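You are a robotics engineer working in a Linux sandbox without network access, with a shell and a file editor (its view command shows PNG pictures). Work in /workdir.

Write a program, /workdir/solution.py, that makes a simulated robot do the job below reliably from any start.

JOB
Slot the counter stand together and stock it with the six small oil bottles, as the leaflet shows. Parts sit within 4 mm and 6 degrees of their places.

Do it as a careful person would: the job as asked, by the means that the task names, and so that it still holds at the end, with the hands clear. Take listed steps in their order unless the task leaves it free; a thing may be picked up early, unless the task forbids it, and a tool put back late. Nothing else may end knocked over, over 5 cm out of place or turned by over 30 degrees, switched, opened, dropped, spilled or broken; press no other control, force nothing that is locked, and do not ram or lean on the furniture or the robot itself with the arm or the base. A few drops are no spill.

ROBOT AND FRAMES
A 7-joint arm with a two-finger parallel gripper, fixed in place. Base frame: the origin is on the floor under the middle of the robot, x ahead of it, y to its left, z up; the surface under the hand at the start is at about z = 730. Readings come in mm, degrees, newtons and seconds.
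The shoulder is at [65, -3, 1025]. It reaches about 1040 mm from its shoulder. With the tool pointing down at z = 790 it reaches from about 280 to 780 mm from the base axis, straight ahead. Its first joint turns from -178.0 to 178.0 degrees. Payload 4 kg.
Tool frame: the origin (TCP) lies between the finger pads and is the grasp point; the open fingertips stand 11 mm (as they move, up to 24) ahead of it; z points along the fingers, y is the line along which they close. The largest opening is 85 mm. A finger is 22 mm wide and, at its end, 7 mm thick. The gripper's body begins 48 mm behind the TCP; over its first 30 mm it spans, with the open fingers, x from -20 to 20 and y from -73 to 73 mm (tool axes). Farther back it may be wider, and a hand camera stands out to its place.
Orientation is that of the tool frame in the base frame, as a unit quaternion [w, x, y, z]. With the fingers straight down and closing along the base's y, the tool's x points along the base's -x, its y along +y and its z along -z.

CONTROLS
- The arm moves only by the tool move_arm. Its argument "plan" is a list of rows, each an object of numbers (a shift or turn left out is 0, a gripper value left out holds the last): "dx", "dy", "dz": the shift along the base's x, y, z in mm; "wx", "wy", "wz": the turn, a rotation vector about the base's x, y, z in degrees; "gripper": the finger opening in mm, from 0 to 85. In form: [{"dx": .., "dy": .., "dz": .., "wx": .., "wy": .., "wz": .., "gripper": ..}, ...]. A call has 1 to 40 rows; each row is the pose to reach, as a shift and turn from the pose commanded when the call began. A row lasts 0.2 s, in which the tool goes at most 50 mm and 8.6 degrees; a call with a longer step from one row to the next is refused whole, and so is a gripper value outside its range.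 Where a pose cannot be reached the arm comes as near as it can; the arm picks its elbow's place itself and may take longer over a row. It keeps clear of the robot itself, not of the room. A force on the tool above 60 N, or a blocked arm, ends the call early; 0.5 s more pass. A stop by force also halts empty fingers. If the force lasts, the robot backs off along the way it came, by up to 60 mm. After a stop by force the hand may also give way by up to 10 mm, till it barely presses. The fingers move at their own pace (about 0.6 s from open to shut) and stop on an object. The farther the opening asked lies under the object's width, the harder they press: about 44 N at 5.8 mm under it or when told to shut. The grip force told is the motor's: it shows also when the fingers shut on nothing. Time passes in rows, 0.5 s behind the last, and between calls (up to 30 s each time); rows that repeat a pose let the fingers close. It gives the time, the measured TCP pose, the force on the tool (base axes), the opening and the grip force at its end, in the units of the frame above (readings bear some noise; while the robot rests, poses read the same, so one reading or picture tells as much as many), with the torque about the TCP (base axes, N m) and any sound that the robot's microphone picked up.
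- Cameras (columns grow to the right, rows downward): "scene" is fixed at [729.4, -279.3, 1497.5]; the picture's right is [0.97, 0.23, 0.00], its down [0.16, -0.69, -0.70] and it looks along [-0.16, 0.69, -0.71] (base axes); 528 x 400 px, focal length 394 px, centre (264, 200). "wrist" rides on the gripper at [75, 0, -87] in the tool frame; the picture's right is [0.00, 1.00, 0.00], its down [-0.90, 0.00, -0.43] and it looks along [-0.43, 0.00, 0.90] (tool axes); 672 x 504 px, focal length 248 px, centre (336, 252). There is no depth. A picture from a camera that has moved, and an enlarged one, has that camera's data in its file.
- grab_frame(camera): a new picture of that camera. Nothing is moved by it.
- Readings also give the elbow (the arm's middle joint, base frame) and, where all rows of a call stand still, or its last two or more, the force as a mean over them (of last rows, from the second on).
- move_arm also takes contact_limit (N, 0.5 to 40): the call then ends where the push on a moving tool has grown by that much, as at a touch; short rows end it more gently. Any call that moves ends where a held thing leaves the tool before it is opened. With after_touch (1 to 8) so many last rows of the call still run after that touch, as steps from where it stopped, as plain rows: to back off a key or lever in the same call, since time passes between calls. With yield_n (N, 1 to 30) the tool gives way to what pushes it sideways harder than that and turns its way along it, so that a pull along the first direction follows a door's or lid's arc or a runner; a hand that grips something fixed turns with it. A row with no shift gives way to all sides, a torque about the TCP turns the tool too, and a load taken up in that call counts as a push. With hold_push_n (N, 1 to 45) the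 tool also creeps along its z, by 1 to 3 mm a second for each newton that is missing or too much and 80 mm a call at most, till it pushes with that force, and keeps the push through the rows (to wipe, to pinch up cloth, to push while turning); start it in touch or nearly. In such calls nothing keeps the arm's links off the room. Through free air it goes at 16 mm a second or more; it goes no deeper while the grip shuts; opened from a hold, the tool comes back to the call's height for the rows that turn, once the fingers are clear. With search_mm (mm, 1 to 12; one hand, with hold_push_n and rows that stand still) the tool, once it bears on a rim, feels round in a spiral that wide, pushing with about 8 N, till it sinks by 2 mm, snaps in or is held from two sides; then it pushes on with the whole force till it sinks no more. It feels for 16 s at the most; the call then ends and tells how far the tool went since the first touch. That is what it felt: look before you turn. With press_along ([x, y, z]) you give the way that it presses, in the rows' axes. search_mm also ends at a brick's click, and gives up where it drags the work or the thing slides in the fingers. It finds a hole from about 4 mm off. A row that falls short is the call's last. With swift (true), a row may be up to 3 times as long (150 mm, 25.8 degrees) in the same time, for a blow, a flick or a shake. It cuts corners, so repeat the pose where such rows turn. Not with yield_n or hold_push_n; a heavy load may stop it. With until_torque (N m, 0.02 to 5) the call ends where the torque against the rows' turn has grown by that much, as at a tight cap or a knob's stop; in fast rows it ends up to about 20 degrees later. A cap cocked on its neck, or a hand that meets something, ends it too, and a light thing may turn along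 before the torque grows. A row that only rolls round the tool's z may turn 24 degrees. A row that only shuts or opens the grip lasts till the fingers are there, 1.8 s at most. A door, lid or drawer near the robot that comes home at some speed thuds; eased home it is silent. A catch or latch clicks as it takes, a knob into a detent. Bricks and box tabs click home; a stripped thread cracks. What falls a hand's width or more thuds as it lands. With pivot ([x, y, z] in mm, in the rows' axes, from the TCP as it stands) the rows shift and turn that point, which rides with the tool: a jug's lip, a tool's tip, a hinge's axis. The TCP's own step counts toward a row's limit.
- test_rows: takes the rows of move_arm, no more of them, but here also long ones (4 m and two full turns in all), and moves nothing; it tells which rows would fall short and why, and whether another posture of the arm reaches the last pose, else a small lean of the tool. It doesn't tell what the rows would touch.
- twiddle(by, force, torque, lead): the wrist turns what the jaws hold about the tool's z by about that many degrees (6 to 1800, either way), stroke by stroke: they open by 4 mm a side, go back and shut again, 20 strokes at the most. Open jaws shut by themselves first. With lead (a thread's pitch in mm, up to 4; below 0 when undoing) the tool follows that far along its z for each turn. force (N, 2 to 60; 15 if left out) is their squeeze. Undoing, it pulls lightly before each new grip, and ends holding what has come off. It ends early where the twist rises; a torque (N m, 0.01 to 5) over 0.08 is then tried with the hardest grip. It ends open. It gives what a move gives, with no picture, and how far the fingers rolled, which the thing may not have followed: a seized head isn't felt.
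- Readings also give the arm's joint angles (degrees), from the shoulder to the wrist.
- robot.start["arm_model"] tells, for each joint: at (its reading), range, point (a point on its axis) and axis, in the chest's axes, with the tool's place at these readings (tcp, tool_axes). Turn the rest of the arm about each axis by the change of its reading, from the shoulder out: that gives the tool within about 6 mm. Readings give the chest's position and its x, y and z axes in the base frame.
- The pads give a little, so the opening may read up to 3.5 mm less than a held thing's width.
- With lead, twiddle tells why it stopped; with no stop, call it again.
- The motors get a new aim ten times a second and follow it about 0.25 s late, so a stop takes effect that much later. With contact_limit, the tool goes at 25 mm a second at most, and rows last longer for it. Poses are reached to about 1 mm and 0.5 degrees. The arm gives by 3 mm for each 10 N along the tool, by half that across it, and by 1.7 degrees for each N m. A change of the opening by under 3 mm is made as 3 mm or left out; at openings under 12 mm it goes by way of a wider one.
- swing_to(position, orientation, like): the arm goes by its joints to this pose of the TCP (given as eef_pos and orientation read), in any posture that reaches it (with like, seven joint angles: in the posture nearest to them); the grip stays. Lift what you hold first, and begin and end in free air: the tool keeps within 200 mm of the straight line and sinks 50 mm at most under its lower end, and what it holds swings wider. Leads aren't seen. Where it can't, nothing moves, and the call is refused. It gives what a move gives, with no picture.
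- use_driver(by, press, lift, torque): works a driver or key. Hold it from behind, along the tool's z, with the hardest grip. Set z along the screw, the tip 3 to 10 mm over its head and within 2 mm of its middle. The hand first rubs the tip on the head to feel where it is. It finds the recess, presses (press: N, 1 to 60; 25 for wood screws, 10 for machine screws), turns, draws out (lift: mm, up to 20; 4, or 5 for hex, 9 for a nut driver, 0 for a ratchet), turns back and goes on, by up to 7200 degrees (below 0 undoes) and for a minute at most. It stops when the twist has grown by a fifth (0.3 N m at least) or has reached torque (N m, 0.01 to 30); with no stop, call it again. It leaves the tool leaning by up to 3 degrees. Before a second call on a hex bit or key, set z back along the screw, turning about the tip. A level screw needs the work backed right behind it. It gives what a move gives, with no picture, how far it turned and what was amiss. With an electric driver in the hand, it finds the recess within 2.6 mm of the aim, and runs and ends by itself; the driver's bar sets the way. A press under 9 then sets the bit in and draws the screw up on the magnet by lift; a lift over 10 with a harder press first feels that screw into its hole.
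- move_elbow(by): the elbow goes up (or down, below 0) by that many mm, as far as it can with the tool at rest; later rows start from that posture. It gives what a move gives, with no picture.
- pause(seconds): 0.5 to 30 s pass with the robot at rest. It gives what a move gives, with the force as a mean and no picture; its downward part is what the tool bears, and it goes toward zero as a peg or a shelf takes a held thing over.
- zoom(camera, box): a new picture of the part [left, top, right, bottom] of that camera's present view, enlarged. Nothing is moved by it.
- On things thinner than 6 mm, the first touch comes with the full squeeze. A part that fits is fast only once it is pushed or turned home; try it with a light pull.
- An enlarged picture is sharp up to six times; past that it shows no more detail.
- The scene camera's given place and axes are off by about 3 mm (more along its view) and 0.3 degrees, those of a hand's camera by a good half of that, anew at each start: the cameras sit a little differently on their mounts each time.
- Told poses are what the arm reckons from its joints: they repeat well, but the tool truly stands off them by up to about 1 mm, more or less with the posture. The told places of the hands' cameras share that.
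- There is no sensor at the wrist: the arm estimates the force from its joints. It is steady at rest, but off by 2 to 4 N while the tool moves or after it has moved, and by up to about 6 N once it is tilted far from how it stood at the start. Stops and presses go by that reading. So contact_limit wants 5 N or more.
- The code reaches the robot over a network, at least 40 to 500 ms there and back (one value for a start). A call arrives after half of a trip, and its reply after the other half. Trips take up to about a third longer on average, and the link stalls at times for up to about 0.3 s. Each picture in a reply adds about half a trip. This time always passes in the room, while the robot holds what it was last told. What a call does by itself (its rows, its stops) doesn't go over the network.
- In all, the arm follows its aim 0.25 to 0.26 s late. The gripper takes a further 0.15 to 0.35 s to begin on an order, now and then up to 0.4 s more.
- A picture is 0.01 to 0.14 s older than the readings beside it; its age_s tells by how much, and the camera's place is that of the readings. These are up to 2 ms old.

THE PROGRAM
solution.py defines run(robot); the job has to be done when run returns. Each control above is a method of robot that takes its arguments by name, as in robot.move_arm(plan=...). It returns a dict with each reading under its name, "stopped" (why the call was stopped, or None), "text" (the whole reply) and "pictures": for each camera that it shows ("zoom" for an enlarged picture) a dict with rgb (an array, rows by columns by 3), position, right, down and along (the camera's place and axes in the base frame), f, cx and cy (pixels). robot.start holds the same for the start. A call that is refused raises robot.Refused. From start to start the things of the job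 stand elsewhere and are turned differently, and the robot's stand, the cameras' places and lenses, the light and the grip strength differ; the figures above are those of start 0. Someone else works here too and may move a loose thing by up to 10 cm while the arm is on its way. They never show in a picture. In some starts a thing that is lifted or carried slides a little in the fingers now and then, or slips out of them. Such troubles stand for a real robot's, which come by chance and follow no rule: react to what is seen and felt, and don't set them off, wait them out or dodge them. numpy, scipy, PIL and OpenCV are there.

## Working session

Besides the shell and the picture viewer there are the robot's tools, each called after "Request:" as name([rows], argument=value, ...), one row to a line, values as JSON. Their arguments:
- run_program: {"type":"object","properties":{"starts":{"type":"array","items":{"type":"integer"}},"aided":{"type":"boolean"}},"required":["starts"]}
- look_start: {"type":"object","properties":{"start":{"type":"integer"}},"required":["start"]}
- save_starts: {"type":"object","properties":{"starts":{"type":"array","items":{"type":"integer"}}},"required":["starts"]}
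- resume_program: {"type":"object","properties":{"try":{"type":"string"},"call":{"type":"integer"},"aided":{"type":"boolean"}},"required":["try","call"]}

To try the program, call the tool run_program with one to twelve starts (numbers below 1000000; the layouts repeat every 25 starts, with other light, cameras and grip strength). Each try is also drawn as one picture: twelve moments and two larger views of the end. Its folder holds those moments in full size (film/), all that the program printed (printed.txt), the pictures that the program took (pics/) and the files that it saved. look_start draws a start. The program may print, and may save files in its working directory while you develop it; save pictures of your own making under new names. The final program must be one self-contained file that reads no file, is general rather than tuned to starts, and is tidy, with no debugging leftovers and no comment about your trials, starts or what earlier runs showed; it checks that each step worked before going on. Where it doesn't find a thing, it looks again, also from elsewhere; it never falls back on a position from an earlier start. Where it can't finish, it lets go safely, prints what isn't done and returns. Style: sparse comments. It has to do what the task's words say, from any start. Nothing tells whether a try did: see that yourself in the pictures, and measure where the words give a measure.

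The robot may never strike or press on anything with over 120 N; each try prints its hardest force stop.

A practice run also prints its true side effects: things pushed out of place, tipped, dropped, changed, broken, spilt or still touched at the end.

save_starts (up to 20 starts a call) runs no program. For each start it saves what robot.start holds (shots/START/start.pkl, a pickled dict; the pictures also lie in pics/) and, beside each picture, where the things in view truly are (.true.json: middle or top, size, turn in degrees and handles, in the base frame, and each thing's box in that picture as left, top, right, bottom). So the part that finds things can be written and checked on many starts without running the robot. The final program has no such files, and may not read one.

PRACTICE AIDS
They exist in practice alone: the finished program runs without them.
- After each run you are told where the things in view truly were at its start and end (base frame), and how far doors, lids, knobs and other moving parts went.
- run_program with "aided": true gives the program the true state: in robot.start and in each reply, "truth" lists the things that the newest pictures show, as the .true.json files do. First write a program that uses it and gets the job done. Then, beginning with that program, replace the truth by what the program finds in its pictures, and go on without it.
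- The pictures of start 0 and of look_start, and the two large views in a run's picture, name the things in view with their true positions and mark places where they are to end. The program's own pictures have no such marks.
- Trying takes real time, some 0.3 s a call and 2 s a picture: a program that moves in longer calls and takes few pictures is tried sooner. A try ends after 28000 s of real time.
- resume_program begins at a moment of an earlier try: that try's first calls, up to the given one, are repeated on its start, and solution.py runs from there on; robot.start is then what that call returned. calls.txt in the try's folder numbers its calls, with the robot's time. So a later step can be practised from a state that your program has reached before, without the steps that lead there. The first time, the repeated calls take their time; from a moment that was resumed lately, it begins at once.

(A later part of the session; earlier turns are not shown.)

```bash
cd /workdir && awk 'length>120 {print FILENAME": "FNR": "$0}' dev/[a-g]_*.py; grep -n "limits" dev/f_site.py; wc -l dev/[a-g]_*.py; cat dev/p_state.py dev/p_resume.py dev/p_stop.py
```

```text
dev/d_arm.py: 159:             log('      miss', self.pose[:3, 3] - self.aim[:3, 3], untwist(self.pose @ inv(self.aim))[3:], 'F', self.force, self.reply['torque'], 'j', self.joints, stopped or '')  #dbg
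dev/d_arm.py: 161:                 log('  SHORT', [v for k, v in reply.items() if k.startswith('out of reach')]) if not stopped else 0  #dbg
dev/f_site.py: 60:         limits = (3, 3, 3, 90, 3) if seat in PANELS else (3.5, 3.5, 3.4 if seat.shape in (BRACE, SHELF) else 2.3, 5.5, 2)
dev/f_site.py: 85:         log('  arc', round(min(slack(within_reach(T)) for T in line)), posture(goal).round()) if twisted(arm.aim) or twisted(goal) else 0  #dbg
dev/f_site.py: 156:                 log('  found' if len(found) < count and merit > 1.2 else '    weak', shape.name, round(merit, 2), thing.pose[:3, 3], round(yaw_of(thing.pose)), off(self, shape, thing.pose))  #dbg
dev/f_site.py: 175:         log('  examined', shape.name, np.array([w[0] for w in weighed]), thing.middle(), thing.pose[2, :3], off(self, shape, thing.pose))  #dbg
dev/f_site.py: 329:                 log('  in hand', untwist(inv(self.carried().pose) @ pose), round(support, 2), slid, off(self, shape, pose))  #dbg
dev/f_site.py: 358:             log('  sits', shape.name, untwist(inv(self.base @ seat.pose) @ pose), round(support, 2), off(self, shape, pose))  #dbg
dev/g_job.py: 34:             log('    eased', radius, self.offset(), 'lag', round(arm.pose[2, 3] - arm.aim[2, 3], 1), arm.force, bool(stopped))  #dbg
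dev/g_job.py: 57:         log('  pushed', self.site.deviation(self.seat, self.site.carried().pose), self.arm.force, self.arm.reply['torque'])  #dbg
dev/g_job.py: 276:         log('stage drag', thing.shape.name, pull, press, 'lean', round(np.degrees(np.arccos(-(thing.pose @ grip.tool)[2, 2]))))  #dbg
dev/g_job.py: 345:         log('pick', shape.name, grip.tool[:3, 3], 'lean', round(np.degrees(np.arccos(-tool()[2, 2]))), 'firm' * grip.firm, posture(tool()).round())  #dbg
dev/g_job.py: 475:                 log('  plumbed', x, (inv(self.base) @ arm.pose @ inv(grip.tool))[:3, 3] - panel.pose[:3, 3], arm.force)  #dbg
60:        limits = (3, 3, 3, 90, 3) if seat in PANELS else (3.5, 3.5, 3.4 if seat.shape in (BRACE, SHELF) else 2.3, 5.5, 2)
61:        return np.all(off[:5] < limits) and (seat.shape is not SIGN or abs(self.placed[seat][0, 3]) < 2.2)
    66 dev/a_geom.py
   253 dev/b_shapes.py
   340 dev/c_vision.py
   207 dev/d_arm.py
   220 dev/e_plan.py
   364 dev/f_site.py
   625 dev/g_job.py
  2075 total
_STATE=b'\x80\x04\x95P\x0c\x00\x00\x00\x00\x00\x00}\x94(\x8c\x04base\x94\x8c\x16numpy._core.multiarray\x94\x8c\x0c_reconstruct\x94\x93\x94\x8c\x05numpy\x94\x8c\x07ndarray\x94\x93\x94K\x00\x85\x94C\x01b\x94\x87\x94R\x94(K\x01K\x04K\x04\x86\x94h\x05\x8c\x05dtype\x94\x93\x94\x8c\x02f8\x94\x89\x88\x87\x94R\x94(K\x03\x8c\x01<\x94NNNJ\xff\xff\xff\xffJ\xff\xff\xff\xffK\x00t\x94b\x89C\x80\xab\x130fc\x99\xe5\xbf\x86\xec9\x82e\x9c\xe7?\x00\x00\x00\x00\x00\x00\x00\x00\xb4\xb5o\xacYB\x80@\x8a\xec9\x82e\x9c\xe7\xbf\xaa\x130fc\x99\xe5\xbf\x00\x00\x00\x00\x00\x00\x00\x00#\xc3{wU\xf7x@\x00\x00\x00\x00\x00\x00\x00\x00\x00\x00\x00\x00\x00\x00\x00\x00\xff\xff\xff\xff\xff\xff\xef?\x00\x00\x00\x00\x00\xd0\x86@\x00\x00\x00\x00\x00\x00\x00\x00\x00\x00\x00\x00\x00\x00\x00\x00\x00\x00\x00\x00\x00\x00\x00\x00\x00\x00\x00\x00\x00\x00\xf0?\x94t\x94b\x8c\x06ground\x94h\x04h\x07K\x00\x85\x94h\t\x87\x94R\x94(K\x01K\x13K\x02\x86\x94h\x0e\x8c\x02f4\x94\x89\x88\x87\x94R\x94(K\x03h\x12NNNJ\xff\xff\xff\xffJ\xff\xff\xff\xffK\x00t\x94b\x89C\x985&dD\xef/XC\xe5<^D\xe6\x03\x93C\x7f\x16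]D\x19\xb7\x96C\xb94\x0bDN\x04\x11D\xb8\x94\xc1C%l/D\x85\xe1\xbdC\x8b\x920D\x85\xe1\xb7C\x8b\x920D\xc54\x88CxV)D\x92\x81\x84C\x110(DQ58C\xe6,\x19D\xb7\x9b3CLS\x17D\xb7\x9b3CLS\x14D\x1d\x80}C\x8dx\xc7C\x85v\x0eDCr\x10A\x1eP\x10DS\xb1\x8d@\x1eP\x13DS\xb1\x8d@5&aD\xef/@C\xcf\xffbD\x89\xc9DC5&dD\xef/LC\x94t\x94b\x8c\x05racks\x94]\x94(h\x04h\x07K\x00\x85\x94h\t\x87\x94R\x94(K\x01K\x04K\x04\x86\x94h\x11\x89C\x80\x91\xc5*\x11\xf2\xcb\xe1\xbf\x90;\x8e+?\x98\xea?\x00\x00\x00\x00\x00\x00\x00\x00\xd7\xff\x93\xda\xb9Ax@\x90;\x8e+?\x98\xea\xbf\x91\xc5*\x11\xf2\xcb\xe1\xbf\x00\x00\x00\x00\x00\x00\x00\x00\xf6\x94\x05\xfd\'4\x81@\x00\x00\x00\x00\x00\x00\x00\x00\x00\x00\x00\x00\x00\x00\x00\x00\x00\x00\x00\x00\x00\x00\xf0?\x00\x00\x00\x00\x00\xd0\x86@\x00\x00\x00\x00\x00\x00\x00\x00\x00\x00\x00\x00\x00\x00\x00\x00\x00\x00\x00\x00\x00\x00\x00\x00\x00\x00\x00\x00\x00\x00\xf0?\x94t\x94bh\x04h\x07K\x00\x85\x94h\t\x87\x94R\x94(K\x01K\x04K\x04\x86\x94h\x11\x89C\x80~\xf6\xcb\x11\xde\t\xe9?Y\xdcj\xc38\xed\xe3\xbf\x00\x00\x00\x00\x00\x00\x00\x00\x92\xa9\xc8\xf9\x1dd\x86@Z\xdcj\xc38\xed\xe3?}\xf6\xcb\x11\xde\t\xe9?\x00\x00\x00\x00\x00\x00\x00\x00\xac\xb3\xcbG,Yk@\x00\x00\x00\x00\x00\x00\x00\x00\x00\x00\x00\x00\x00\x00\x00\x00\x00\x00\x00\x00\x00\x00\xf0?\x00\x00\x00\x00\x00\xd0\x86@\x00\x00\x00\x00\x00\x00\x00\x00\x00\x00\x00\x00\x00\x00\x00\x00\x00\x00\x00\x00\x00\x00\x00\x00\x00\x00\x00\x00\x00\x00\xf0?\x94t\x94be\x8c\x05loose\x94]\x94(K\x02h\x04h\x07K\x00\x85\x94h\t\x87\x94R\x94(K\x01K\x04K\x04\x86\x94h\x11\x89C\x80x\x819U>\x02\xe9?\xb8\xa7\x9co\xc9\xf6\xe3\xbf\x00\x00\x00\x00\x00\x00\x00\x00\xfc\x91\x89\xb8:g\x86@\xb7\xa7\x9co\xc9\xf6\xe3?x\x819U>\x02\xe9?\x00\x00\x00\x00\x00\x00\x00\x00\x90\x8az5(?k@\x00\x00\x00\x00\x00\x00\x00\x00\x00\x00\x00\x00\x00\x00\x00\x00\x00\x00\x00\x00\x00\x00\xf0?\x00\x00\x00\x00\x000\x87@\x00\x00\x00\x00\x00\x00\x00\x00\x00\x00\x00\x00\x00\x00\x00\x00\x00\x00\x00\x00\x00\x00\x00\x00\x00\x00\x00\x00\x00\x00\xf0?\x94t\x94b\x86\x94K\x03h\x04h\x07K\x00\x85\x94h\t\x87\x94R\x94(K\x01K\x04K\x04\x86\x94h\x11\x89C\x80?\xcf\xfd\xc9^\x13\xe9?"Fl\x1bB\xe1\xe3\xbf\x00\x00\x00\x00\x00\x00\x00\x00\x9b\x0b\x1fh\xcf:\x87@"Fl\x1bB\xe1\xe3??\xcf\xfd\xc9^\x13\xe9?\x00\x00\x00\x00\x00\x00\x00\x00\xc0\x90\'Cx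,g@\x00\x00\x00\x00\x00\x00\x00\x00\x00\x00\x00\x00\x00\x00\x00\x00\x00\x00\x00\x00\x00\x00\xf0?\x00\x00\x00\x00\x000\x87@\x00\x00\x00\x00\x00\x00\x00\x00\x00\x00\x00\x00\x00\x00\x00\x00\x00\x00\x00\x00\x00\x00\x00\x00\x00\x00\x00\x00\x00\x00\xf0?\x94t\x94b\x86\x94K\x04h\x04h\x07K\x00\x85\x94h\t\x87\x94R\x94(K\x01K\x04K\x04\x86\x94h\x11\x89C\x80\xe8\x1b\xce*S\xc8\xe1?\xc9b\xa1\x13\xab\x9a\xea\xbf\x00\x00\x00\x00\x00\x00\x00\x00 \xb1\n\xcd\x81!v@\xc9b\xa1\x13\xab\x9a\xea?\xe8\x1b\xce*S\xc8\xe1?\x00\x00\x00\x00\x00\x00\x00\x00"\x10H\xde\xc5\xea\x81@\x00\x00\x00\x00\x00\x00\x00\x00\x00\x00\x00\x00\x00\x00\x00\x00\x00\x00\x00\x00\x00\x00\xf0?\x00\x00\x00\x00\x000\x87@\x00\x00\x00\x00\x00\x00\x00\x00\x00\x00\x00\x00\x00\x00\x00\x00\x00\x00\x00\x00\x00\x00\x00\x00\x00\x00\x00\x00\x00\x00\xf0?\x94t\x94b\x86\x94K\x05h\x04h\x07K\x00\x85\x94h\t\x87\x94R\x94(K\x01K\x04K\x04\x86\x94h\x11\x89C\x80\x10@\x11\xb6\x13X\xe6\xbf\xff\xc8\x96bC\xe8\xe6\xbf\x00\x00\x00\x00\x00\x00\x00\x00\xa6\x1d\xfc\xa3\x1b\x18\x7f@\x00\xc9\x96bC\xe8\xe6?\x0f@\x11\xb6\x13X\xe6\xbf\x00\x00\x00\x00\x00\x00\x00\x00v\xbd\\\xcc\x1b\xdbd@\x00\x00\x00\x00\x00\x00\x00\x00\x00\x00\x00\x00\x00\x00\x00\x00\xff\xff\xff\xff\xff\xff\xef?\x00\x00\x00\x00\x00\xd0\x86@\x00\x00\x00\x00\x00\x00\x00\x00\x00\x00\x00\x00\x00\x00\x00\x00\x00\x00\x00\x00\x00\x00\x00\x00\x00\x00\x00\x00\x00\x00\xf0?\x94t\x94b\x86\x94K\x05h\x04h\x07K\x00\x85\x94h\t\x87\x94R\x94(K\x01K\x04K\x04\x86\x94h\x11\x89C\x80G\xa9\xdf:\x8ey\xe6\xbfO\x85p\x95k\xc7\xe6\xbf\x00\x00\x00\x00\x00\x00\x00\x00<c\xbf\xa2s\xa7u@O\x85p\x95k\xc7\xe6?H\xa9\xdf:\x8ey\xe6\xbf\x00\x00\x00\x00\x00\x00\x00\x00\xc4\xbdR\x1e\x95ru@\x00\x00\x00\x00\x00\x00\x00\x00\x00\x00\x00\x00\x00\x00\x00\x00\x00\x00\x00\x00\x00\x00\xf0?\x00\x00\x00\x00\x00\xd0\x86@\x00\x00\x00\x00\x00\x00\x00\x00\x00\x00\x00\x00\x00\x00\x00\x00\x00\x00\x00\x00\x00\x00\x00\x00\x00\x00\x00\x00\x00\x00\xf0?\x94t\x94b\x86\x94K\x06h\x04h\x07K\x00\x85\x94h\t\x87\x94R\x94(K\x01K\x04K\x04\x86\x94h\x11\x89C\x80\x00\x00\x00\x00\x00\x00\xf0?\x00\x00\x00\x00\x00\x00\x00\x00\x00\x00\x00\x00\x00\x00\x00\x00dW\xd4\xa5\x9c7\x8b@\x00\x00\x00\x00\x00\x00\x00\x00\x00\x00\x00\x00\x00\x00\xf0?\x00\x00\x00\x00\x00\x00\x00\x00\x9b\xc9\t\xc8|\x00r@\x00\x00\x00\x00\x00\x00\x00\x00\x00\x00\x00\x00\x00\x00\x00\x00\x00\x00\x00\x00\x00\x00\xf0?\x00\x00\x00\x00\x00\xd0\x86@\x00\x00\x00\x00\x00\x00\x00\x00\x00\x00\x00\x00\x00\x0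0\x00\x00\x00\x00\x00\x00\x00\x00\x00\x00\x00\x00\x00\x00\x00\x00\xf0?\x94t\x94b\x86\x94K\x06h\x04h\x07K\x00\x85\x94h\t\x87\x94R\x94(K\x01K\x04K\x04\x86\x94h\x11\x89C\x80\x00\x00\x00\x00\x00\x00\xf0?\x00\x00\x00\x00\x00\x00\x00\x00\x00\x00\x00\x00\x00\x00\x00\x00\x15\x05\x84\xc6\x03:\x82@\x00\x00\x00\x00\x00\x00\x00\x00\x00\x00\x00\x00\x00\x00\xf0?\x00\x00\x00\x00\x00\x00\x00\x00\x9d_\xa0\x98\x8am6@\x00\x00\x00\x00\x00\x00\x00\x00\x00\x00\x00\x00\x00\x00\x00\x00\x00\x00\x00\x00\x00\x00\xf0?\x00\x00\x00\x00\x00\xd0\x86@\x00\x00\x00\x00\x00\x00\x00\x00\x00\x00\x00\x00\x00\x00\x00\x00\x00\x00\x00\x00\x00\x00\x00\x00\x00\x00\x00\x00\x00\x00\xf0?\x94t\x94b\x86\x94K\x06h\x04h\x07K\x00\x85\x94h\t\x87\x94R\x94(K\x01K\x04K\x04\x86\x94h\x11\x89C\x80\x00\x00\x00\x00\x00\x00\xf0?\x00\x00\x00\x00\x00\x00\x00\x00\x00\x00\x00\x00\x00\x00\x00\x00\xa2\x1b\x88\xa3\xc6\xf4\x8b@\x00\x00\x00\x00\x00\x00\x00\x00\x00\x00\x00\x00\x00\x00\xf0?\x00\x00\x00\x00\x00\x00\x00\x00\x9e3\x0e\xde\xfdEj@\x00\x00\x00\x00\x00\x00\x00\x00\x00\x00\x00\x00\x00\x00\x00\x00\x00\x00\x00\x00\x00\x00\xf0?\x00\x00\x00\x00\x00\xd0\x86@\x00\x00\x00\x00\x00\x00\x00\x00\x00\x00\x00\x00\x00\x00\x00\x00\x00\x00\x00\x00\x00\x00\x00\x00\x00\x00\x00\x00\x00\x00\xf0?\x94t\x94b\x86\x94K\x07h\x04h\x07K\x00\x85\x94h\t\x87\x94R\x94(K\x01K\x04K\x04\x86\x94h\x11\x89C\x80\x00\x00\x00\x00\x00\x00\xf0?\x00\x00\x00\x00\x00\x00\x00\x00\x00\x00\x00\x00\x00\x00\x00\x00q:U\xe6v\xb3h@\x00\x00\x00\x00\x00\x00\x00\x00\x00\x00\x00\x00\x00\x00\xf0?\x00\x00\x00\x00\x00\x00\x00\x00V\x04v\x88i\xba\x82@\x00\x00\x00\x00\x00\x00\x00\x00\x00\x00\x00\x00\x00\x00\x00\x00\x00\x00\x00\x00\x00\x00\xf0?\x00\x00\x00\x00\x00\xd0\x86@\x00\x00\x00\x00\x00\x00\x00\x00\x00\x00\x00\x00\x00\x00\x00\x00\x00\x00\x00\x00\x00\x00\x00\x00\x00\x00\x00\x00\x00\x00\xf0?\x94t\x94b\x86\x94K\x07h\x04h\x07K\x00\x85\x94h\t\x87\x94R\x94(K\x01K\x04K\x04\x86\x94h\x11\x89C\x80\x00\x00\x00\x00\x00\x00\xf0?\x00\x00\x00\x00\x00\x00\x00\x00\x00\x00\x00\x00\x00\x00\x00\x00\x91\xd2\xa4\x96\x98fq@\x00\x00\x00\x00\x00\x00\x00\x00\x00\x00\x00\x00\x00\x00\xf0?\x00\x00\x00\x00\x00\x00\x00\x00\xd4\x9e\x8a\xfa\xce\x9a\x84@\x00\x00\x00\x00\x00\x00\x00\x00\x00\x00\x00\x00\x00\x00\x00\x00\x00\x00\x00\x00\x00\x00\xf0?\x00\x00\x00\x00\x00\xd0\x86@\x00\x00\x00\x00\x00\x00\x00\x00\x00\x00\x00\x00\x00\x00\x00\x00\x00\x00\x00\x00\x00\x00\x00\x00\x00\x00\x00\x00\x00\x00\xf0?\x94t\x94b\x86\x9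4K\x07h\x04h\x07K\x00\x85\x94h\t\x87\x94R\x94(K\x01K\x04K\x04\x86\x94h\x11\x89C\x80\x00\x00\x00\x00\x00\x00\xf0?\x00\x00\x00\x00\x00\x00\x00\x00\x00\x00\x00\x00\x00\x00\x00\x00\xf55\xb3\xa80\\w@\x00\x00\x00\x00\x00\x00\x00\x00\x00\x00\x00\x00\x00\x00\xf0?\x00\x00\x00\x00\x00\x00\x00\x00\x9dX\x1eiQ\x82\x85@\x00\x00\x00\x00\x00\x00\x00\x00\x00\x00\x00\x00\x00\x00\x00\x00\x00\x00\x00\x00\x00\x00\xf0?\x00\x00\x00\x00\x00\xd0\x86@\x00\x00\x00\x00\x00\x00\x00\x00\x00\x00\x00\x00\x00\x00\x00\x00\x00\x00\x00\x00\x00\x00\x00\x00\x00\x00\x00\x00\x00\x00\xf0?\x94t\x94b\x86\x94e\x8c\x06placed\x94}\x94(K\x00h\x04h\x07K\x00\x85\x94h\t\x87\x94R\x94(K\x01K\x04K\x04\x86\x94h\x11\x89C\x80\x0eP< \x81@A?\xad%[\xc0\xdd\xf9\xef\xbf\x8eC\xf1\\\xc1\xce\xa3\xbf\x80\xbe\xb8\x9f\x97\xabW\xc0O\x82\x1c\xa0\xff\xff\xef?u}\x00\xefd\xe1@?\xb7\xdd-\xe7)\xdc3?\x00@\xae$\x9b\xd7\xc9\xbf\xbb\xe0\xe2\xc0\xfe\x892\xbf\x1c\x02\x16|\xc6\xce\xa3\xbf\xaaQ&\xf2\xdd\xf9\xef?\x00\x87\xad\xaf\xc0N @\x00\x00\x00\x00\x00\x00\x00\x00\x00\x00\x00\x00\x00\x00\x00\x00\x00\x00\x00\x00\x00\x00\x00\x00\x00\x00\x00\x00\x00\x00\xf0?\x94t\x94bK\x01h\x04h\x07K\x00\x85\x94h\t\x87\x94R\x94(K\x01K\x04K\x04\x86\x94h\x11\x89C\x80 \xb8\xedk\xa4\xead\xbf\xf3\xc4Cd\xd0\xff\xef\xbf\xb6\xe8\xe9+\x87\x8ay\xbfX\x19j\xdc\xbf\xb8W@\x8b\xde!\x1e\xf7\xff\xef?\x0bA\x8c\x1a\xcd\xfcd\xbfJ\xf2\xae\x9df\xa0V?\x00\x0c\x8f)\x15\x86\xbf\xbf\xbbk\\`F\xe3V\xbf[\xf8\xab\x8a\xcd\x86y\xbfB}W:\xd5\xff\xef?@\x14\xc1\xcf Y @\x00\x00\x00\x00\x00\x00\x00\x00\x00\x00\x00\x00\x00\x00\x00\x00\x00\x00\x00\x00\x00\x00\x00\x00\x00\x00\x00\x00\x00\x00\xf0?\x94t\x94bK\x02h\x04h\x07K\x00\x85\x94h\t\x87\x94R\x94(K\x01K\x04K\x04\x86\x94h\x11\x89C\x80\'\xdbf%\xff\xff\xef?\xd3\xad\n|\xdd*=\xbf\xad\xaa\x82,C\xb9I?\x00\xeaF9\x9f\x05\xf0\xbf\x01\x03\xcf\x97\xad|>?\x0e\x0c9\x9cC\xfd\xef?\xb6\x06\xf4fXu\x9a\xbf>jm\x90\n\xafC@V\xed\xa6\x02\x99VI\xbf\x95f\x1e4pu\x9a?\x97\xe7\xd90C\xfd\xef?0\xc4\x8b\tjKC@\x00\x00\x00\x00\x00\x00\x00\x00\x00\x00\x00\x00\x00\x00\x00\x00\x00\x00\x00\x00\x00\x00\x00\x00\x00\x00\x00\x00\x00\x00\xf0?\x94t\x94buu.'
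_LENS=[0.22, 0.66, -1.26, 0.12, 0.07, -0.1]
_WOOD=[0.14090538024902344, 0.25672006607055664, 4.911154270172119]
def _work_from(self):
    import re
    d = pickle.loads(_STATE)
    self.base, self.ground = d['base'], d['ground']
    self.racks = [Thing(RACK, T) for T in d['racks']]
    self.loose = [Thing(KIT[k], T) for k, T in d['loose']]
    self.placed = {STEPS[k]: T for k, T in d['placed'].items()}
    self.lens, self.wood = twist(_LENS), np.array(_WOOD)
_init0 = Job.__init__
def _init(self, robot):
    robot.start = dict(robot.grab_frame(camera='wrist'), **{k: v for k, v in robot.pause(seconds=.5).items() if k != 'pictures'})
    _init0(self, robot)
Job.__init__ = _init
Job.find_foot = _work_from
_stock0 = Job.take_stock
def _stock(self):
    Job.take_stock = _stock0
Job.take_stock = _stock
_adv = Job.advance
def adv(self, seat):
    if seat is STEPS[5]:
        raise SystemExit
    return _adv(self, seat)
Job.advance = adv
_run0 = run
def run(robot):
    try:
        _run0(robot)
    except SystemExit:
        pass
```

```bash
cd /workdir && cat dev/g_job.py
```

```text
# ---------------------------------------------------------------- seating a part

class Descent:
    """Brings the held part down into its seat. The joints are snug, so a part stays where it is let go."""

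    def __init__(self, site, seat, place):
        self.site, self.arm, self.seat = site, site.arm, seat
        self.target = site.target(seat)
        self.turn = nearest_turn(seat.shape, site.base @ self.target, place)

    def tool(self, x=0., y=0., z=0., pitch=0.):
        return self.site.base @ self.target @ frame(x, y, z, 0, pitch) @ self.turn @ inv(self.site.load.pose)

    def place(self):
        """The part's pose in the stand."""
        return inv(self.site.base) @ self.site.carried().pose @ inv(self.turn)

    def offset(self):
        return (inv(self.target) @ self.place())[:3, 3]

    def sight(self):
        if not self.site.sight_held(True):
            raise Trouble(f'the {self.seat.shape.name} is not seen in the fingers')

    def ease(self, top, bottom, radius, aside, pitch):
        arm, seat = self.arm, self.seat
        limit, lag = (8, 3.5) if seat.shape is PANEL or seat.shape.rounds else (12, 5.5)
        poses = [self.tool(aside + x, y, z, pitch * np.clip((z - seat.ledge + 4) / 2.5, 0, 1))
                 for x, y, z in seat.way_down(top, bottom, radius)]
        for k in range(0, len(poses), 20):
            stopped = arm.follow(poses[k:k + 20], contact_limit=limit)
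            log('    eased', radius, self.offset(), 'lag', round(arm.pose[2, 3] - arm.aim[2, 3], 1), arm.force, bool(stopped))  #dbg
            if stopped or arm.pose[2, 3] > arm.aim[2, 3] + lag:
                return

    def lower(self, bottom, enough, aside=0., pitch=0.):
        """Down toward a height, again in other circles after a catch; tells whether it got low enough."""
        seat, arm = self.seat, self.arm
        for radius in (1.4, 2., 1.4, 2.6, 1.4, 3.2):
            top = min(self.offset()[2], seat.depth) + 3
            arm.feel(self.tool(aside, 0, top, pitch), 3)
            self.ease(top, bottom, radius, aside, pitch)
            if self.offset()[2] < enough:
                return True
            arm.follow([shifted(arm.pose, z=.5)])
            log('  CAUGHT', seat.shape.name, self.offset())  #dbg
            self.sight()
            if self.offset()[2] < enough:
                return True
        return False

    def push(self):
        shape = self.seat.shape
        self.arm.feel(self.tool(z=-12), 1.5, 6 if shape.rounds else 10 if shape is PANEL else 15)
        log('  pushed', self.site.deviation(self.seat, self.site.carried().pose), self.arm.force, self.arm.reply['torque'])  #dbg
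        if self.offset()[2] < -6:
            raise Trouble(f'the {shape.name} has missed its seat')
        if shape in BOARDS and self.offset()[2] > 2.8:
            self.slide((0, 3, 5, 7, 0, -3, -5, -7, 0, 6, 9, 0, -6, -9, 0), 2.3)
        elif shape is SHELF and self.offset()[2] > 1.5:
            self.slide((0, 3, 4.5, 0, -3, -4.5, 0, 6, 0, -6, 0), 1.4)
        elif shape.rounds and self.offset()[2] > 1.2:  # this presses a shelf home that has ridden up
            self.arm.feel(self.tool(z=-12), 1.5, 16)
            log('  pushed hard', self.offset(), self.arm.force)  #dbg

    def slide(self, shifts, enough):
        """Work a part that is in at one end to and fro under a press, till its other end drops in too."""
        for x in shifts:
            self.arm.feel(self.tool(x, 0, -1), .7, 20)
            log('    slid', x, self.offset(), self.arm.force)  #dbg
            if self.offset()[2] < enough:
                self.arm.feel(self.tool(z=-8), 1.5, 15)
                return

    def sweep(self):
        """Bring the brace down aslant, which draws both loose panels to their stops and so under its notches."""
        arm, ledge = self.arm, self.seat.ledge
        self.target = shifted(self.target, -self.target[0, 3])
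        if not self.lower(ledge + 14, ledge + 19, 7):
            return
        for x, z, limit in ((-3.4, ledge + .5, 14), (-3.4, ledge - 3, 14), (-6.3, ledge - 2.5, 14),
                            (-1.5, ledge - 4, 14), (-1.5, -5, 18)):
            arm.feel(self.tool(x, 0, z), .7, limit)
            log('    swept', self.offset(), arm.force)  #dbg
        arm.press_to(self.tool(.5, 0, self.offset()[2] - 5), 25)
        log('    centred', self.offset(), arm.force)  #dbg

    def run(self, lodged, go):
        """Seat the part; gives the pose in the stand that it was brought to."""
        seat, arm, board = self.seat, self.arm, self.seat.shape in BOARDS
        if not lodged:
            self.site.travel(self.tool(y=-seat.dodge, z=seat.depth + 20))
            self.sight()
            self.site.sight_stand()
        ends = apply(inv(self.target) @ self.place(), [(-SPAN, 0, 0), (SPAN, 0, 0)])[:, 2]
        log('  ends', ends) if lodged else 0  #dbg
        if board and ends.max() < seat.ledge - 2.5:
            self.push()
        else:
            if lodged and board:
                arm.feel(self.tool(self.offset()[0], 0, seat.depth - 6), 1.5, 20)
            if seat.shape is BRACE:
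                self.sweep()
            elif self.lower(0, seat.ledge - 3 if board else 4, pitch=board * lodged * (-1) ** go):
                self.push()
        if self.offset()[2] > max(seat.depth - 4, 4):
            raise Trouble(f'the {seat.shape.name} does not go in')
        if seat.shape is SIGN and self.offset()[2] < 4:
            self.site.overdraw = np.clip(self.site.overdraw - .8 * lodged * self.target[0, 3], -7, 7)
            arm.press_to(self.tool(self.site.overdraw - self.target[0, 3], 0, -6), 25)
            log('  squared', self.place()[:3, 3] - seat.pose[:3, 3], arm.force)  #dbg
        return self.place()


# ---------------------------------------------------------------- the job

PATIENCE = 15
UP = np.array([0., 0., 200.])


class Job(Site):
    """Picks, carries and seats the parts, and sets right what goes amiss."""

    def __init__(self, robot):
        super().__init__(robot)
        self.grip = self.origin = self.doubted = None
        self.overdraw = 0.
        self.tries, self.failed = collections.Counter(), collections.Counter()
        self.chance = np.random.default_rng(0)

    def trespass(self, points):
        """How far points come, low down, over ground beyond the kit, where unknown things may stand."""
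        known = cv2.convexHull(np.vstack([self.ground, SHOULDER[:2]]).astype(np.float32))
        low = [p for p in points if p[2] < OVERHEAD + 60]
        return max([0.] + [30 - cv2.pointPolygonTest(known, tuple(map(float, p[:2])), True) for p in low])

    def venture(self, tool):
        """The cost of the hand's trespass at a pose; a low wrist has to stay over known ground."""
        tip, *hand = apply(tool, grid([0], [0], (0, -100, -200, -300)))
        far = self.trespass(hand)
        return np.inf if hand[-1][2] < OVERHEAD - 15 and far > self.trespass([tip]) + 45 else far / 40

    def best_pose(self, poses, grip, rise, things):
        """Of some poses of a part, the one that suits a grip best, with its cost."""
        costs = [strain(pose, grip, rise) + self.venture(pose @ grip.tool) for pose in poses]
        best = np.inf, None
        for k in np.argsort(costs)[:24]:
            if costs[k] >= best[0]:
                break
            free = room(poses[k], grip, things)
            if free > 1.2 and costs[k] + (12 - free) / 5 < best[0]:
                best = costs[k] + (12 - free) / 5, poses[k]
        return best

    def plan(self, thing, ways, places, rise, others):
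        """The grip, the part's pose and the place that go best together, or None."""
        least, best = np.inf, None
        for grip in ways:
            cost = grip.cost + 1.5 * self.failed[grip]
            if cost < least:
                taking, pose = self.best_pose([thing.pose @ turn for turn in turns(thing.shape)], grip, 25, others)
                if cost + taking < least:
                    setting, place = self.best_pose(places, grip, rise, others) if places else (0, pose)
                    if cost + taking + setting < least:
                        least, best = cost + taking + setting, (grip, pose, place)
        log('  plan', round(least, 1)) if best else 0  #dbg
        return best

    def free_places(self, thing, rolls, keep):
        """Poses, rolled about its x, at which a part may be set down among the kit, off the things to keep free."""
        def cells(points):
            return np.round((points[:, :2] - self.base[:2, 3]) / 5 + 200).astype(np.int32).clip(0, 399)
        shape, rated = thing.shape, []
        clear = cv2.fillConvexPoly(np.zeros((400, 400), np.uint8), cells(self.ground), 1)
        behind = Thing(FOOT, shifted(self.base, *apply(frame(yaw=bearing(self.base)), (130, 0, 0))))
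        for other in self.surroundings(thing) + keep + [behind]:
            cv2.fillConvexPoly(clear, cv2.convexHull(cells(other.points())), 0)
        clear = 5 * ndimage.distance_transform_edt(clear).T
        for spot in self.chance.permutation(np.argwhere(clear > 20))[:2000]:
            pose = frame(*(self.base[:2, 3] + 5 * (spot - 200)), 0, self.chance.uniform(0, 360))
            pose = pose @ twist((0, 0, 0, self.chance.choice(rolls), 0, 0))
            pose = pose @ frame(*-shape.middle, yaw=90 if shape.rounds else 0)
            least = clear[tuple(cells(apply(pose, shape.wire)).T)].min()
            if least > 15:
                far = max(norm(pose[:2, 3] - SHOULDER[:2]) - 560, 0) / 5 + norm(pose[:2, 3] - thing.pose[:2, 3]) / 20
                rated.append((min(least, 70 if shape.rounds else 40) - far, pose))
        return [on_floor(shape, pose, TABLE) for _, pose in ranked(rated)[:150]]

    def end_places(self, thing):
        """Poses of a board on end in a rack's wide slot, its top edge toward the robot."""
        places, shape = [], thing.shape
        for rack, bar, turn in itertools.product(self.racks, (-35, 35), turns(shape)):
            slot = rack.pose @ frame(bar, RACK_SLOTS[PANEL], RACKED - TABLE)
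            slot = slot @ frame(yaw=0 if (inv(slot) @ frame(*SHOULDER))[0, 3] > 0 else 180)
            place = slot @ frame(-shape.middle[2], 0, BOARD_END, pitch=90) @ turn
            if all(gap(shape, place, other.shape, other.pose) > 12 for other in self.screens(thing)):
                places.append(place)
        return places

    def to_seat(self, thing, seat, others):
        """The stage and plan that bring a part straight into its seat, or None."""
        shape, firm = thing.shape, firm_grips(thing.shape)
        best = self.lodged(seat, thing.pose) and self.plan(thing, firm, None, 0, others)
        if best:
            return 'lodged', *best
        if thing.pose[2, 2] > .85 and not blocked(thing, UP, [t for t in others if t.shape not in (FOOT, RACK)]):
            places = [self.base @ seat.pose @ turn for turn in turns(shape)]
            best = self.plan(thing, firm, places, seat.depth + 14, others)
            return best and ('seat', *best)

    def to_table(self, thing, keep=()):
        """The stage and plan that set a part down elsewhere, upright or a step nearer to that; or None."""
        def stages():
            if self.racks and shape in BOARDS and abs(thing.pose[2, 1]) > .7:
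                yield 'end', self.end_places(thing)
            yield 'aside', [place for place in self.free_places(thing, (0,), list(keep))
                            if shape.rounds or self.plan(Thing(shape, place), firm_grips(shape), None, 0, others)]
            yield 'aside', self.free_places(thing, (-50, 50) if shape is SHELF else (-90, 90), list(keep))

        shape, others = thing.shape, self.surroundings(thing)
        for stage, places in () if blocked(thing, UP, self.screens(thing)) else stages():
            best = places and self.plan(thing, grips(shape), places, 25, others)
            if best:
                return stage, *best

    def obstacle(self, thing, seat):
        """A loose part that keeps another from going to its seat, if there is one."""
        spots, others = [thing.middle(), (self.base @ seat.pose)[:3, 3]], self.surroundings(thing)
        near = sorted((t for t in self.loose if t is not thing and t.shape is not PANEL),
                      key=lambda t: min(norm(t.points() - spot, axis=1).min() for spot in spots))[:4]
        for gone in itertools.chain(*(itertools.combinations(near, n) for n in (1, 2))):
            if self.to_seat(thing, seat, [t for t in others if t not in gone]):
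                return gone[0]

    def plan_drag(self, thing):
        """How to draw a part to where it can be gripped, or else at least nearer; never off the known ground."""
        shape, others, options = thing.shape, self.surroundings(thing), []

        def inland(part):
            return cv2.pointPolygonTest(self.ground, tuple(map(float, part.middle()[:2])), True)

        @functools.lru_cache(None)
        def outcome(angle, length):
            pull = apply(frame(yaw=angle), (length, 0, 0))
            end = Thing(shape, shifted(thing.pose, *pull))
            if inland(end) < min(inland(thing), 20) or length > 15 and blocked(thing, pull, others):
                return np.inf, pull
            free = min(gap(shape, end.pose, t.shape, t.pose, 40) for t in others)
            return (abs(norm(end.middle()[:2] - SHOULDER[:2]) - 480) / 4 + self.trespass(end.middle()[None]) - free
                    + 30 * self.chance.random()), pull

        for grip, angles, press in drags(thing):
            cost = strain(thing.pose, grip, 25)
            if cost < np.inf and room(thing.pose, grip, others) > 1.2:
                for angle, length in itertools.product(angles, (15, 45, 75, 105, 145)):
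                    worth, pull = outcome(angle, length)
                    options.append((worth + 5 * cost, grip, pull, press))
        best, judged, ways = None, set(), firm_grips(shape) if thing.pose[2, 2] > .85 else grips(shape)
        for cost, grip, pull, press in sorted(options, key=lambda option: option[0]):
            way = [shifted(thing.pose, *(pull * t)) for t in (.25, .5, .75, 1)]
            if cost < np.inf and tuple(pull) not in judged and all(self.best_pose([T], grip, 25, others)[1] is not None
                                                                   for T in way):
                judged.add(tuple(pull))
                best = best or (grip, pull, press)
                end = Thing(shape, way[-1])
                if not blocked(end, UP, self.screens(thing)) and self.plan(end, ways, None, 0, others):
                    return grip, pull, press
        if not best:
            raise Trouble(f'there is no way to hold the {shape.name}')
        return best

    def drag(self, thing):
        arm, (grip, pull, press) = self.arm, self.plan_drag(thing)
        log('stage drag', thing.shape.name, pull, press, 'lean', round(np.degrees(np.arccos(-(thing.pose @ grip.tool)[2, 2]))))  #dbg
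        self.straighten()
        arm.fingers(0)
< truncated lines 279-299 >
...ll for pull in pulls if workable(shifted(self.base, *pull), 8)), None)
            if pull is None:
                continue
            swept = ([(FOOT, shifted(self.base, *(pull * t))) for t in (.3, .6, 1)]
                     + [(body(85), shifted(tool, *(pull * t))) for t in (0, .5, 1)])
            gaps = {t: min(gap(*moved, t.shape, t.pose, 10.) for moved in swept) for t in self.loose + self.racks}
            hit = [t for t in gaps if gaps[t] < 2]
            light = [t for t in hit if t.shape is SHELF or t.shape.rounds]
            cost = norm(pull) + 20 * abs(drift) - 5 * min(gaps.values(), default=10) + 999 * len(hit) - 900 * len(light)
            options.append((-cost, (rim, tool, pull, light)))
        if not options:
            raise Trouble('the stand is out of reach')
        log('pull', *ranked(options)[0][1][2:], ranked(options)[0][0])  #dbg
        return ranked(options)[0][1]

    def draw_near(self):
        """Pull the foot toward the robot by its far edge, if the back of the stand would be out of reach."""
        arm = self.arm
        for _ in range(5):
            if workable(self.base, 3):
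                return
            rim, tool, pull, in_the_way = self.plan_pull()
            choice = in_the_way and self.to_table(in_the_way[0], [Thing(FOOT, shifted(self.base, *pull))])
            if choice:
                self.handle(in_the_way[0], None, *choice)
                continue
            self.straighten()
            arm.fingers(85)
            self.travel(shifted(tool, z=50))
            if self.sight_foot([self.picture()], 6) and not arm.feel(tool, 5):
                arm.feel(shifted(tool, *(pull - 14 * rim[:3, 0])), 5, 25)
                self.base = shifted(self.base, *((arm.pose - tool)[:2, 3] + 14 * rim[:2, 0]))
                arm.go(shifted(arm.aim, *(10 * rim[:3, 0])), 5)
            if in_the_way:
                self.take_stock()
            self.inspect()

    def holding(self):
        return -4.5 < self.arm.width - self.grip.width < 2.5

    def pick(self, thing, grip):
        shape, arm = thing.shape, self.arm

        def tool(back=0.):
            return thing.pose @ frame(*(grip.away * back)) @ grip.tool

        log('pick', shape.name, grip.tool[:3, 3], 'lean', round(np.degrees(np.arccos(-tool()[2, 2]))), 'firm' * grip.firm, posture(tool()).round())  #dbg
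        self.doubted = thing
        arm.fingers(grip.opening)
        self.travel(within_reach(tool(1)))
        if not self.sight(thing, [self.picture(thing.points())], 8):
            raise Trouble(f'the {shape.name} is not where it was')
        arm.go(tool(.88))
        self.grip = grip
        arm.feel(tool(), 4, 6)
        if norm((arm.pose - tool())[:3, 3]) < 3.5 and (self.sight(thing, self.close_up(thing), 3) or not grip.firm):
            if norm(untwist(inv(tool()) @ arm.pose)) > 1.5:
                arm.feel(tool(), 2)
            arm.fingers(0)
            log('  width', arm.width, arm.force, arm.reply['grasp_force'])  #dbg
            if self.holding():
                self.note_rack(thing)
                self.loose.remove(thing)
                self.load, self.doubted = Thing(shape, inv(arm.pose) @ thing.pose), None
                return
        self.failed[grip] += 1
        self.release()
        raise Trouble(f'the {shape.name} was not gripped')

    def lift(self):
        """Draw the part up along the fingers' pads."""
        arm = self.arm
        up = (0, 0, 1) - arm.aim[2, 1] * arm.aim[:3, 1]
        if arm.feel(shifted(arm.aim, *(24 * up / norm(up))), 5, 15):
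            raise Trouble(f'the {self.load.shape.name} is caught')

    def release(self):
        arm, grip = self.arm, self.grip
        arm.fingers(grip.opening)
        self.load = None
        away = (arm.aim @ inv(grip.tool))[:3, :3] @ grip.away
        arm.go(shifted(arm.aim, *(away * (36 / norm(away) if grip.firm else 1.2))), 9)

    def set_down(self, place):
        """Lower the held part onto a place, feeling for a slot there; tells whether it came all the way down."""
        arm = self.arm
        self.travel(shifted(place, z=36) @ inv(self.load.pose))
        self.sight_held(self.grip.firm)
        for aside in (0, 1, -1, 2, -2, 3.5, -3.5):
            tool = place @ frame(y=aside) @ inv(self.load.pose)
            arm.feel(shifted(tool, z=16), 3)
            arm.feel(shifted(tool, z=-10), 1.5, 6)
            log('  set down', aside, arm.pose[:3, 3] - tool[:3, 3], arm.force)  #dbg
            if arm.pose[2, 3] < tool[2, 3] + 6:
                return True
            arm.go(shifted(arm.aim, z=5))
        return False

    def lean_over(self):
        """Tip a board that stands on end away from the hand, so that it comes to rest on its slot's rim."""
        arm, board = self.arm, self.carried()
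        normal = board.pose[:3, 1] * np.sign(board.pose[:3, 1] @ arm.pose[:3, 2])
        pivot = board.middle() - (0, 0, BOARD_END - 6)

        def tipped(angle):
            return twist(np.r_[pivot, angle * np.cross((0, 0, 1), normal)]) @ frame(*-pivot)

        arm.follow([shifted(tipped(angle), z=.6) @ arm.pose for angle in range(2, 17, 2)], contact_limit=8)
        return Thing(board.shape, tipped(21) @ board.pose)

    def put_back(self):
        """Set the held part down where it came from, or else on what is below it."""
        arm, down = self.arm, False
        with contextlib.suppress(Trouble):
            if self.origin is not None and not arm.feel(shifted(arm.aim, z=30), 5, 15):
                down = self.set_down(self.origin)
        if not down:
            arm.feel(shifted(arm.aim, z=TABLE - 5 - self.carried().points()[:, 2].min()), 2.5, 6)
        thing = self.carried()
        self.release()
        return thing

    def review(self, seats, sides=(0,)):
        """Measure the stand, and count parts as loose that are not in the gaps of their seats; tells if none is."""
        empty, well = self.inspect(sides), True
        log('  lean', [round(float(self.lean(s)), 1) for s in PANELS if s in self.placed], built_truth(self))  #dbg
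        for seat in seats:
            pose = self.base @ self.placed[seat]
            if seat in empty or not self.lodged(seat, pose):
                log('  AMISS', seat.shape.name, seat in empty, self.deviation(seat, pose))  #dbg
                del self.placed[seat]
                self.loose.append(Thing(seat.shape, pose))
                well = False
        return well

    def movable(self):
        """The parts in the stand that no later part holds down."""
        placed = [seat for seat in STEPS if seat in self.placed]
        return [seat for seat in placed if seat in STEPS[5:] or seat is placed[-1] or placed[-1] in PANELS]

    def boxed_in(self, seat):
        """Whether this is a rail that the bottles leave no room to grip."""
        return seat in RAILS and seat in self.placed and any(other.shape.rounds for other in self.placed)

    def pending(self):
        """The next seat that is empty, or whose part does not sit right and can still be seen to."""
        seats = [seat for seat in STEPS if seat not in self.placed
                 or seat in self.movable() and not self.seated(seat) and self.tries[seat, 'mend'] < 6]
        return min(seats, key=self.boxed_in, default=None)

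    def askew(self, seat):
        """Whether the panels should be set upright before a part goes into this seat."""
        if seat in (*PANELS, None) or STEPS[-1] in self.placed or self.tries[seat, 'plumb'] > 2:
            return False
        left, right = self.lean(LEFT), self.lean(RIGHT)
        entered = seat in self.placed and self.placed[seat][2, 3] <= seat.pose[2, 3] + seat.ledge - 3
        if seat.shape is BRACE and not entered:
            return False
        if seat.shape is SIGN:
            return abs(left - right) > .45 or abs(left) > 1.5
        return not seat.shape.rounds and (abs(left - right) > 1 or abs(left) > 1.5)

    def plumb(self, panel, shifts):
        """Take a panel by the top of its tall post and draw that to these distances from upright."""
        arm, thing = self.arm, Thing(PANEL, self.base @ self.placed[panel])
        best = self.plan(thing, POST_GRIPS, None, 0, self.surroundings(panel))
        if not best:
            return
        grip = self.grip = best[0]
        tool = thing.pose @ grip.tool
        self.travel(shifted(tool, z=40))
        self.sight_stand()
        if not arm.feel(self.base @ self.placed[panel] @ grip.tool, 5, 6):
            arm.fingers(0)
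            for x in shifts if self.holding() else ():
                arm.press_to(self.base @ shifted(panel.pose, x, 0, -4) @ grip.tool, 20)
                log('  plumbed', x, (inv(self.base) @ arm.pose @ inv(grip.tool))[:3, 3] - panel.pose[:3, 3], arm.force)  #dbg
                self.placed[panel] = panel.pose
        self.release()

    def square_up(self):
        """Set both panels upright. A left one that leans in comes out only when the right one pushes it."""
        left = self.lean(LEFT)
        self.straighten()
        pushing = left > .7 and STEPS[2] in self.placed
        if pushing or abs(self.lean(RIGHT)) > .2:
            self.plumb(RIGHT, (-min(7 + 3.4 * left, 14), 0) if pushing else (0,))
            self.inspect()
        if abs(self.lean(LEFT)) > .2:
            self.plumb(LEFT, (0,))

    def press_home(self, seat):
        """Press a rail that has ridden up back down, with shut fingers."""
        arm, thing = self.arm, Thing(seat.shape, self.base @ self.placed[seat])
        best = self.plan(thing, RAIL_PRESSES, None, 0, self.surroundings(seat))
        if not best:
            return
        tool = best[1] @ best[0].tool
        self.straighten()
        arm.fingers(0)
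        self.travel(within_reach(shifted(tool, z=60)))
        if not arm.feel(shifted(tool, z=8), 5, 6):
            arm.feel(shifted(tool, z=-16), 1.5, 25)
            log('  pressed home', (arm.pose - tool)[:3, 3], arm.force)  #dbg
        arm.go(shifted(arm.aim, z=60), 9)

    def advance(self, seat):
        """Take a part for this seat one stage on."""
        def distance(thing):
            whim = 60 * max(self.tries[seat] - 4, 0) * self.chance.random()
            return norm(thing.middle() - near) + whim - 999 * self.lodged(seat, thing.pose)

        near = next((t.middle() for t in self.loose if seat is LEFT and t.shape is BRACE),
                    apply(self.base @ seat.pose, seat.shape.middle))
        if seat in self.placed:
            self.tries[seat, 'mend'] += 1
            self.loose.append(Thing(seat.shape, self.base @ self.placed.pop(seat)))
        thing = min((t for t in self.loose if t.shape is seat.shape), key=distance, default=None)
        if not thing:
            raise Trouble(f'the {seat.shape.name} was not found')
        if self.doubted and self.doubted.overlaps(thing):
            self.doubted = None
            return self.look_again(thing)
        snap(self)  #dbg
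        choice = self.to_seat(thing, seat, self.surroundings(thing))
        if not choice:
            thing = self.obstacle(thing, seat) or thing
            choice = self.to_table(thing)
        if choice:
            self.handle(thing, seat, *choice)
        else:
            self.drag(thing)

    def handle(self, thing, seat, stage, grip, pose, place):
        """Pick a part up and take it to its seat, or to a place on the way there."""
        log('stage', stage, thing.shape.name, self.tries[seat])  #dbg
        thing.pose, self.origin = pose, None
        self.straighten()
        self.pick(thing, grip)
        if stage != 'lodged':
            self.lift()
            self.origin = thing.pose
        if stage in ('seat', 'lodged'):
            self.placed[seat] = Descent(self, seat, place).run(stage == 'lodged', self.tries[seat])
            self.release()
            if not self.review([seat]):
                raise Trouble(f'the {seat.shape.name} is not in its place')
            return
        if not self.set_down(place):
            raise Trouble(f'the {thing.shape.name} could not be set down')
        thing = self.lean_over() if stage == 'end' else settled(self.carried())
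        self.release()
        self.loose.append(thing)
        if thing.pose[2, 2] < .99:
            self.look_again(thing)

    def look_again(self, thing):
        self.straighten()
        self.travel(station(480, bearing(thing.pose), 1090))
        self.loose.remove(thing)
        self.loose += filter(None, [self.examine(thing)])

    def let_go(self):
        """Empty the hand and take it out of the way; notes where a part that it held may be."""
        if self.load:
            thing = self.carried()
            try:
                self.arm.rest()
                if self.holding():
                    thing = self.put_back()
            finally:
                self.load = None
                self.loose.append(thing)
            tell(self)  #dbg
        self.straighten()

    def work(self):
        """Go through the steps till a last look finds all well; gives what went amiss last otherwise."""
        self.straighten()
        self.find_foot()
        self.take_stock()
        amiss, sure = None, True
        while max(self.tries.values(), default=0) < PATIENCE:
            seat = self.pending()
            try:
                if not sure:
                    self.tries[seat, 'look'] += 1
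                    self.let_go()
                    self.take_stock()
                    sure = self.review(self.movable(), (-90, 0, 90))
                elif self.askew(seat):
                    self.tries[seat, 'plumb'] += 1
                    self.square_up()
                    sure = self.review(self.movable())
                elif self.boxed_in(seat):
                    self.tries[seat, 'mend'] += 2
                    self.press_home(seat)
                    sure = self.review(self.movable())
                elif seat:
                    self.tries[seat] += 1
                    self.draw_near()
                    self.advance(seat)
                else:
                    sure = self.review(self.movable(), (-90, 0, 90))
                    if not self.pending():
                        return None
            except (Trouble, self.robot.Refused) as trouble:
                log('TROUBLE', trouble, self.load and (self.load.shape.name, self.carried().middle()))  #dbg
                print('Looking again:', trouble)
                amiss, sure = trouble, False
        return amiss or 'a part does not stay in its place'


def run(robot):
    robot = Spy(robot)  #dbg
    job = Job(robot)
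    try:
        amiss = job.work()
        if amiss:
            print('Stopped:', amiss)
            job.let_go()
    except (Trouble, robot.Refused) as trouble:
        print('Stopped:', trouble)
    finally:  #dbg
        dump(job)  #dbg
    for name, count in collections.Counter(seat.shape.name for seat in STEPS if not job.seated(seat)).items():
        print(f'Not done: {count} x {name} not in place')
```

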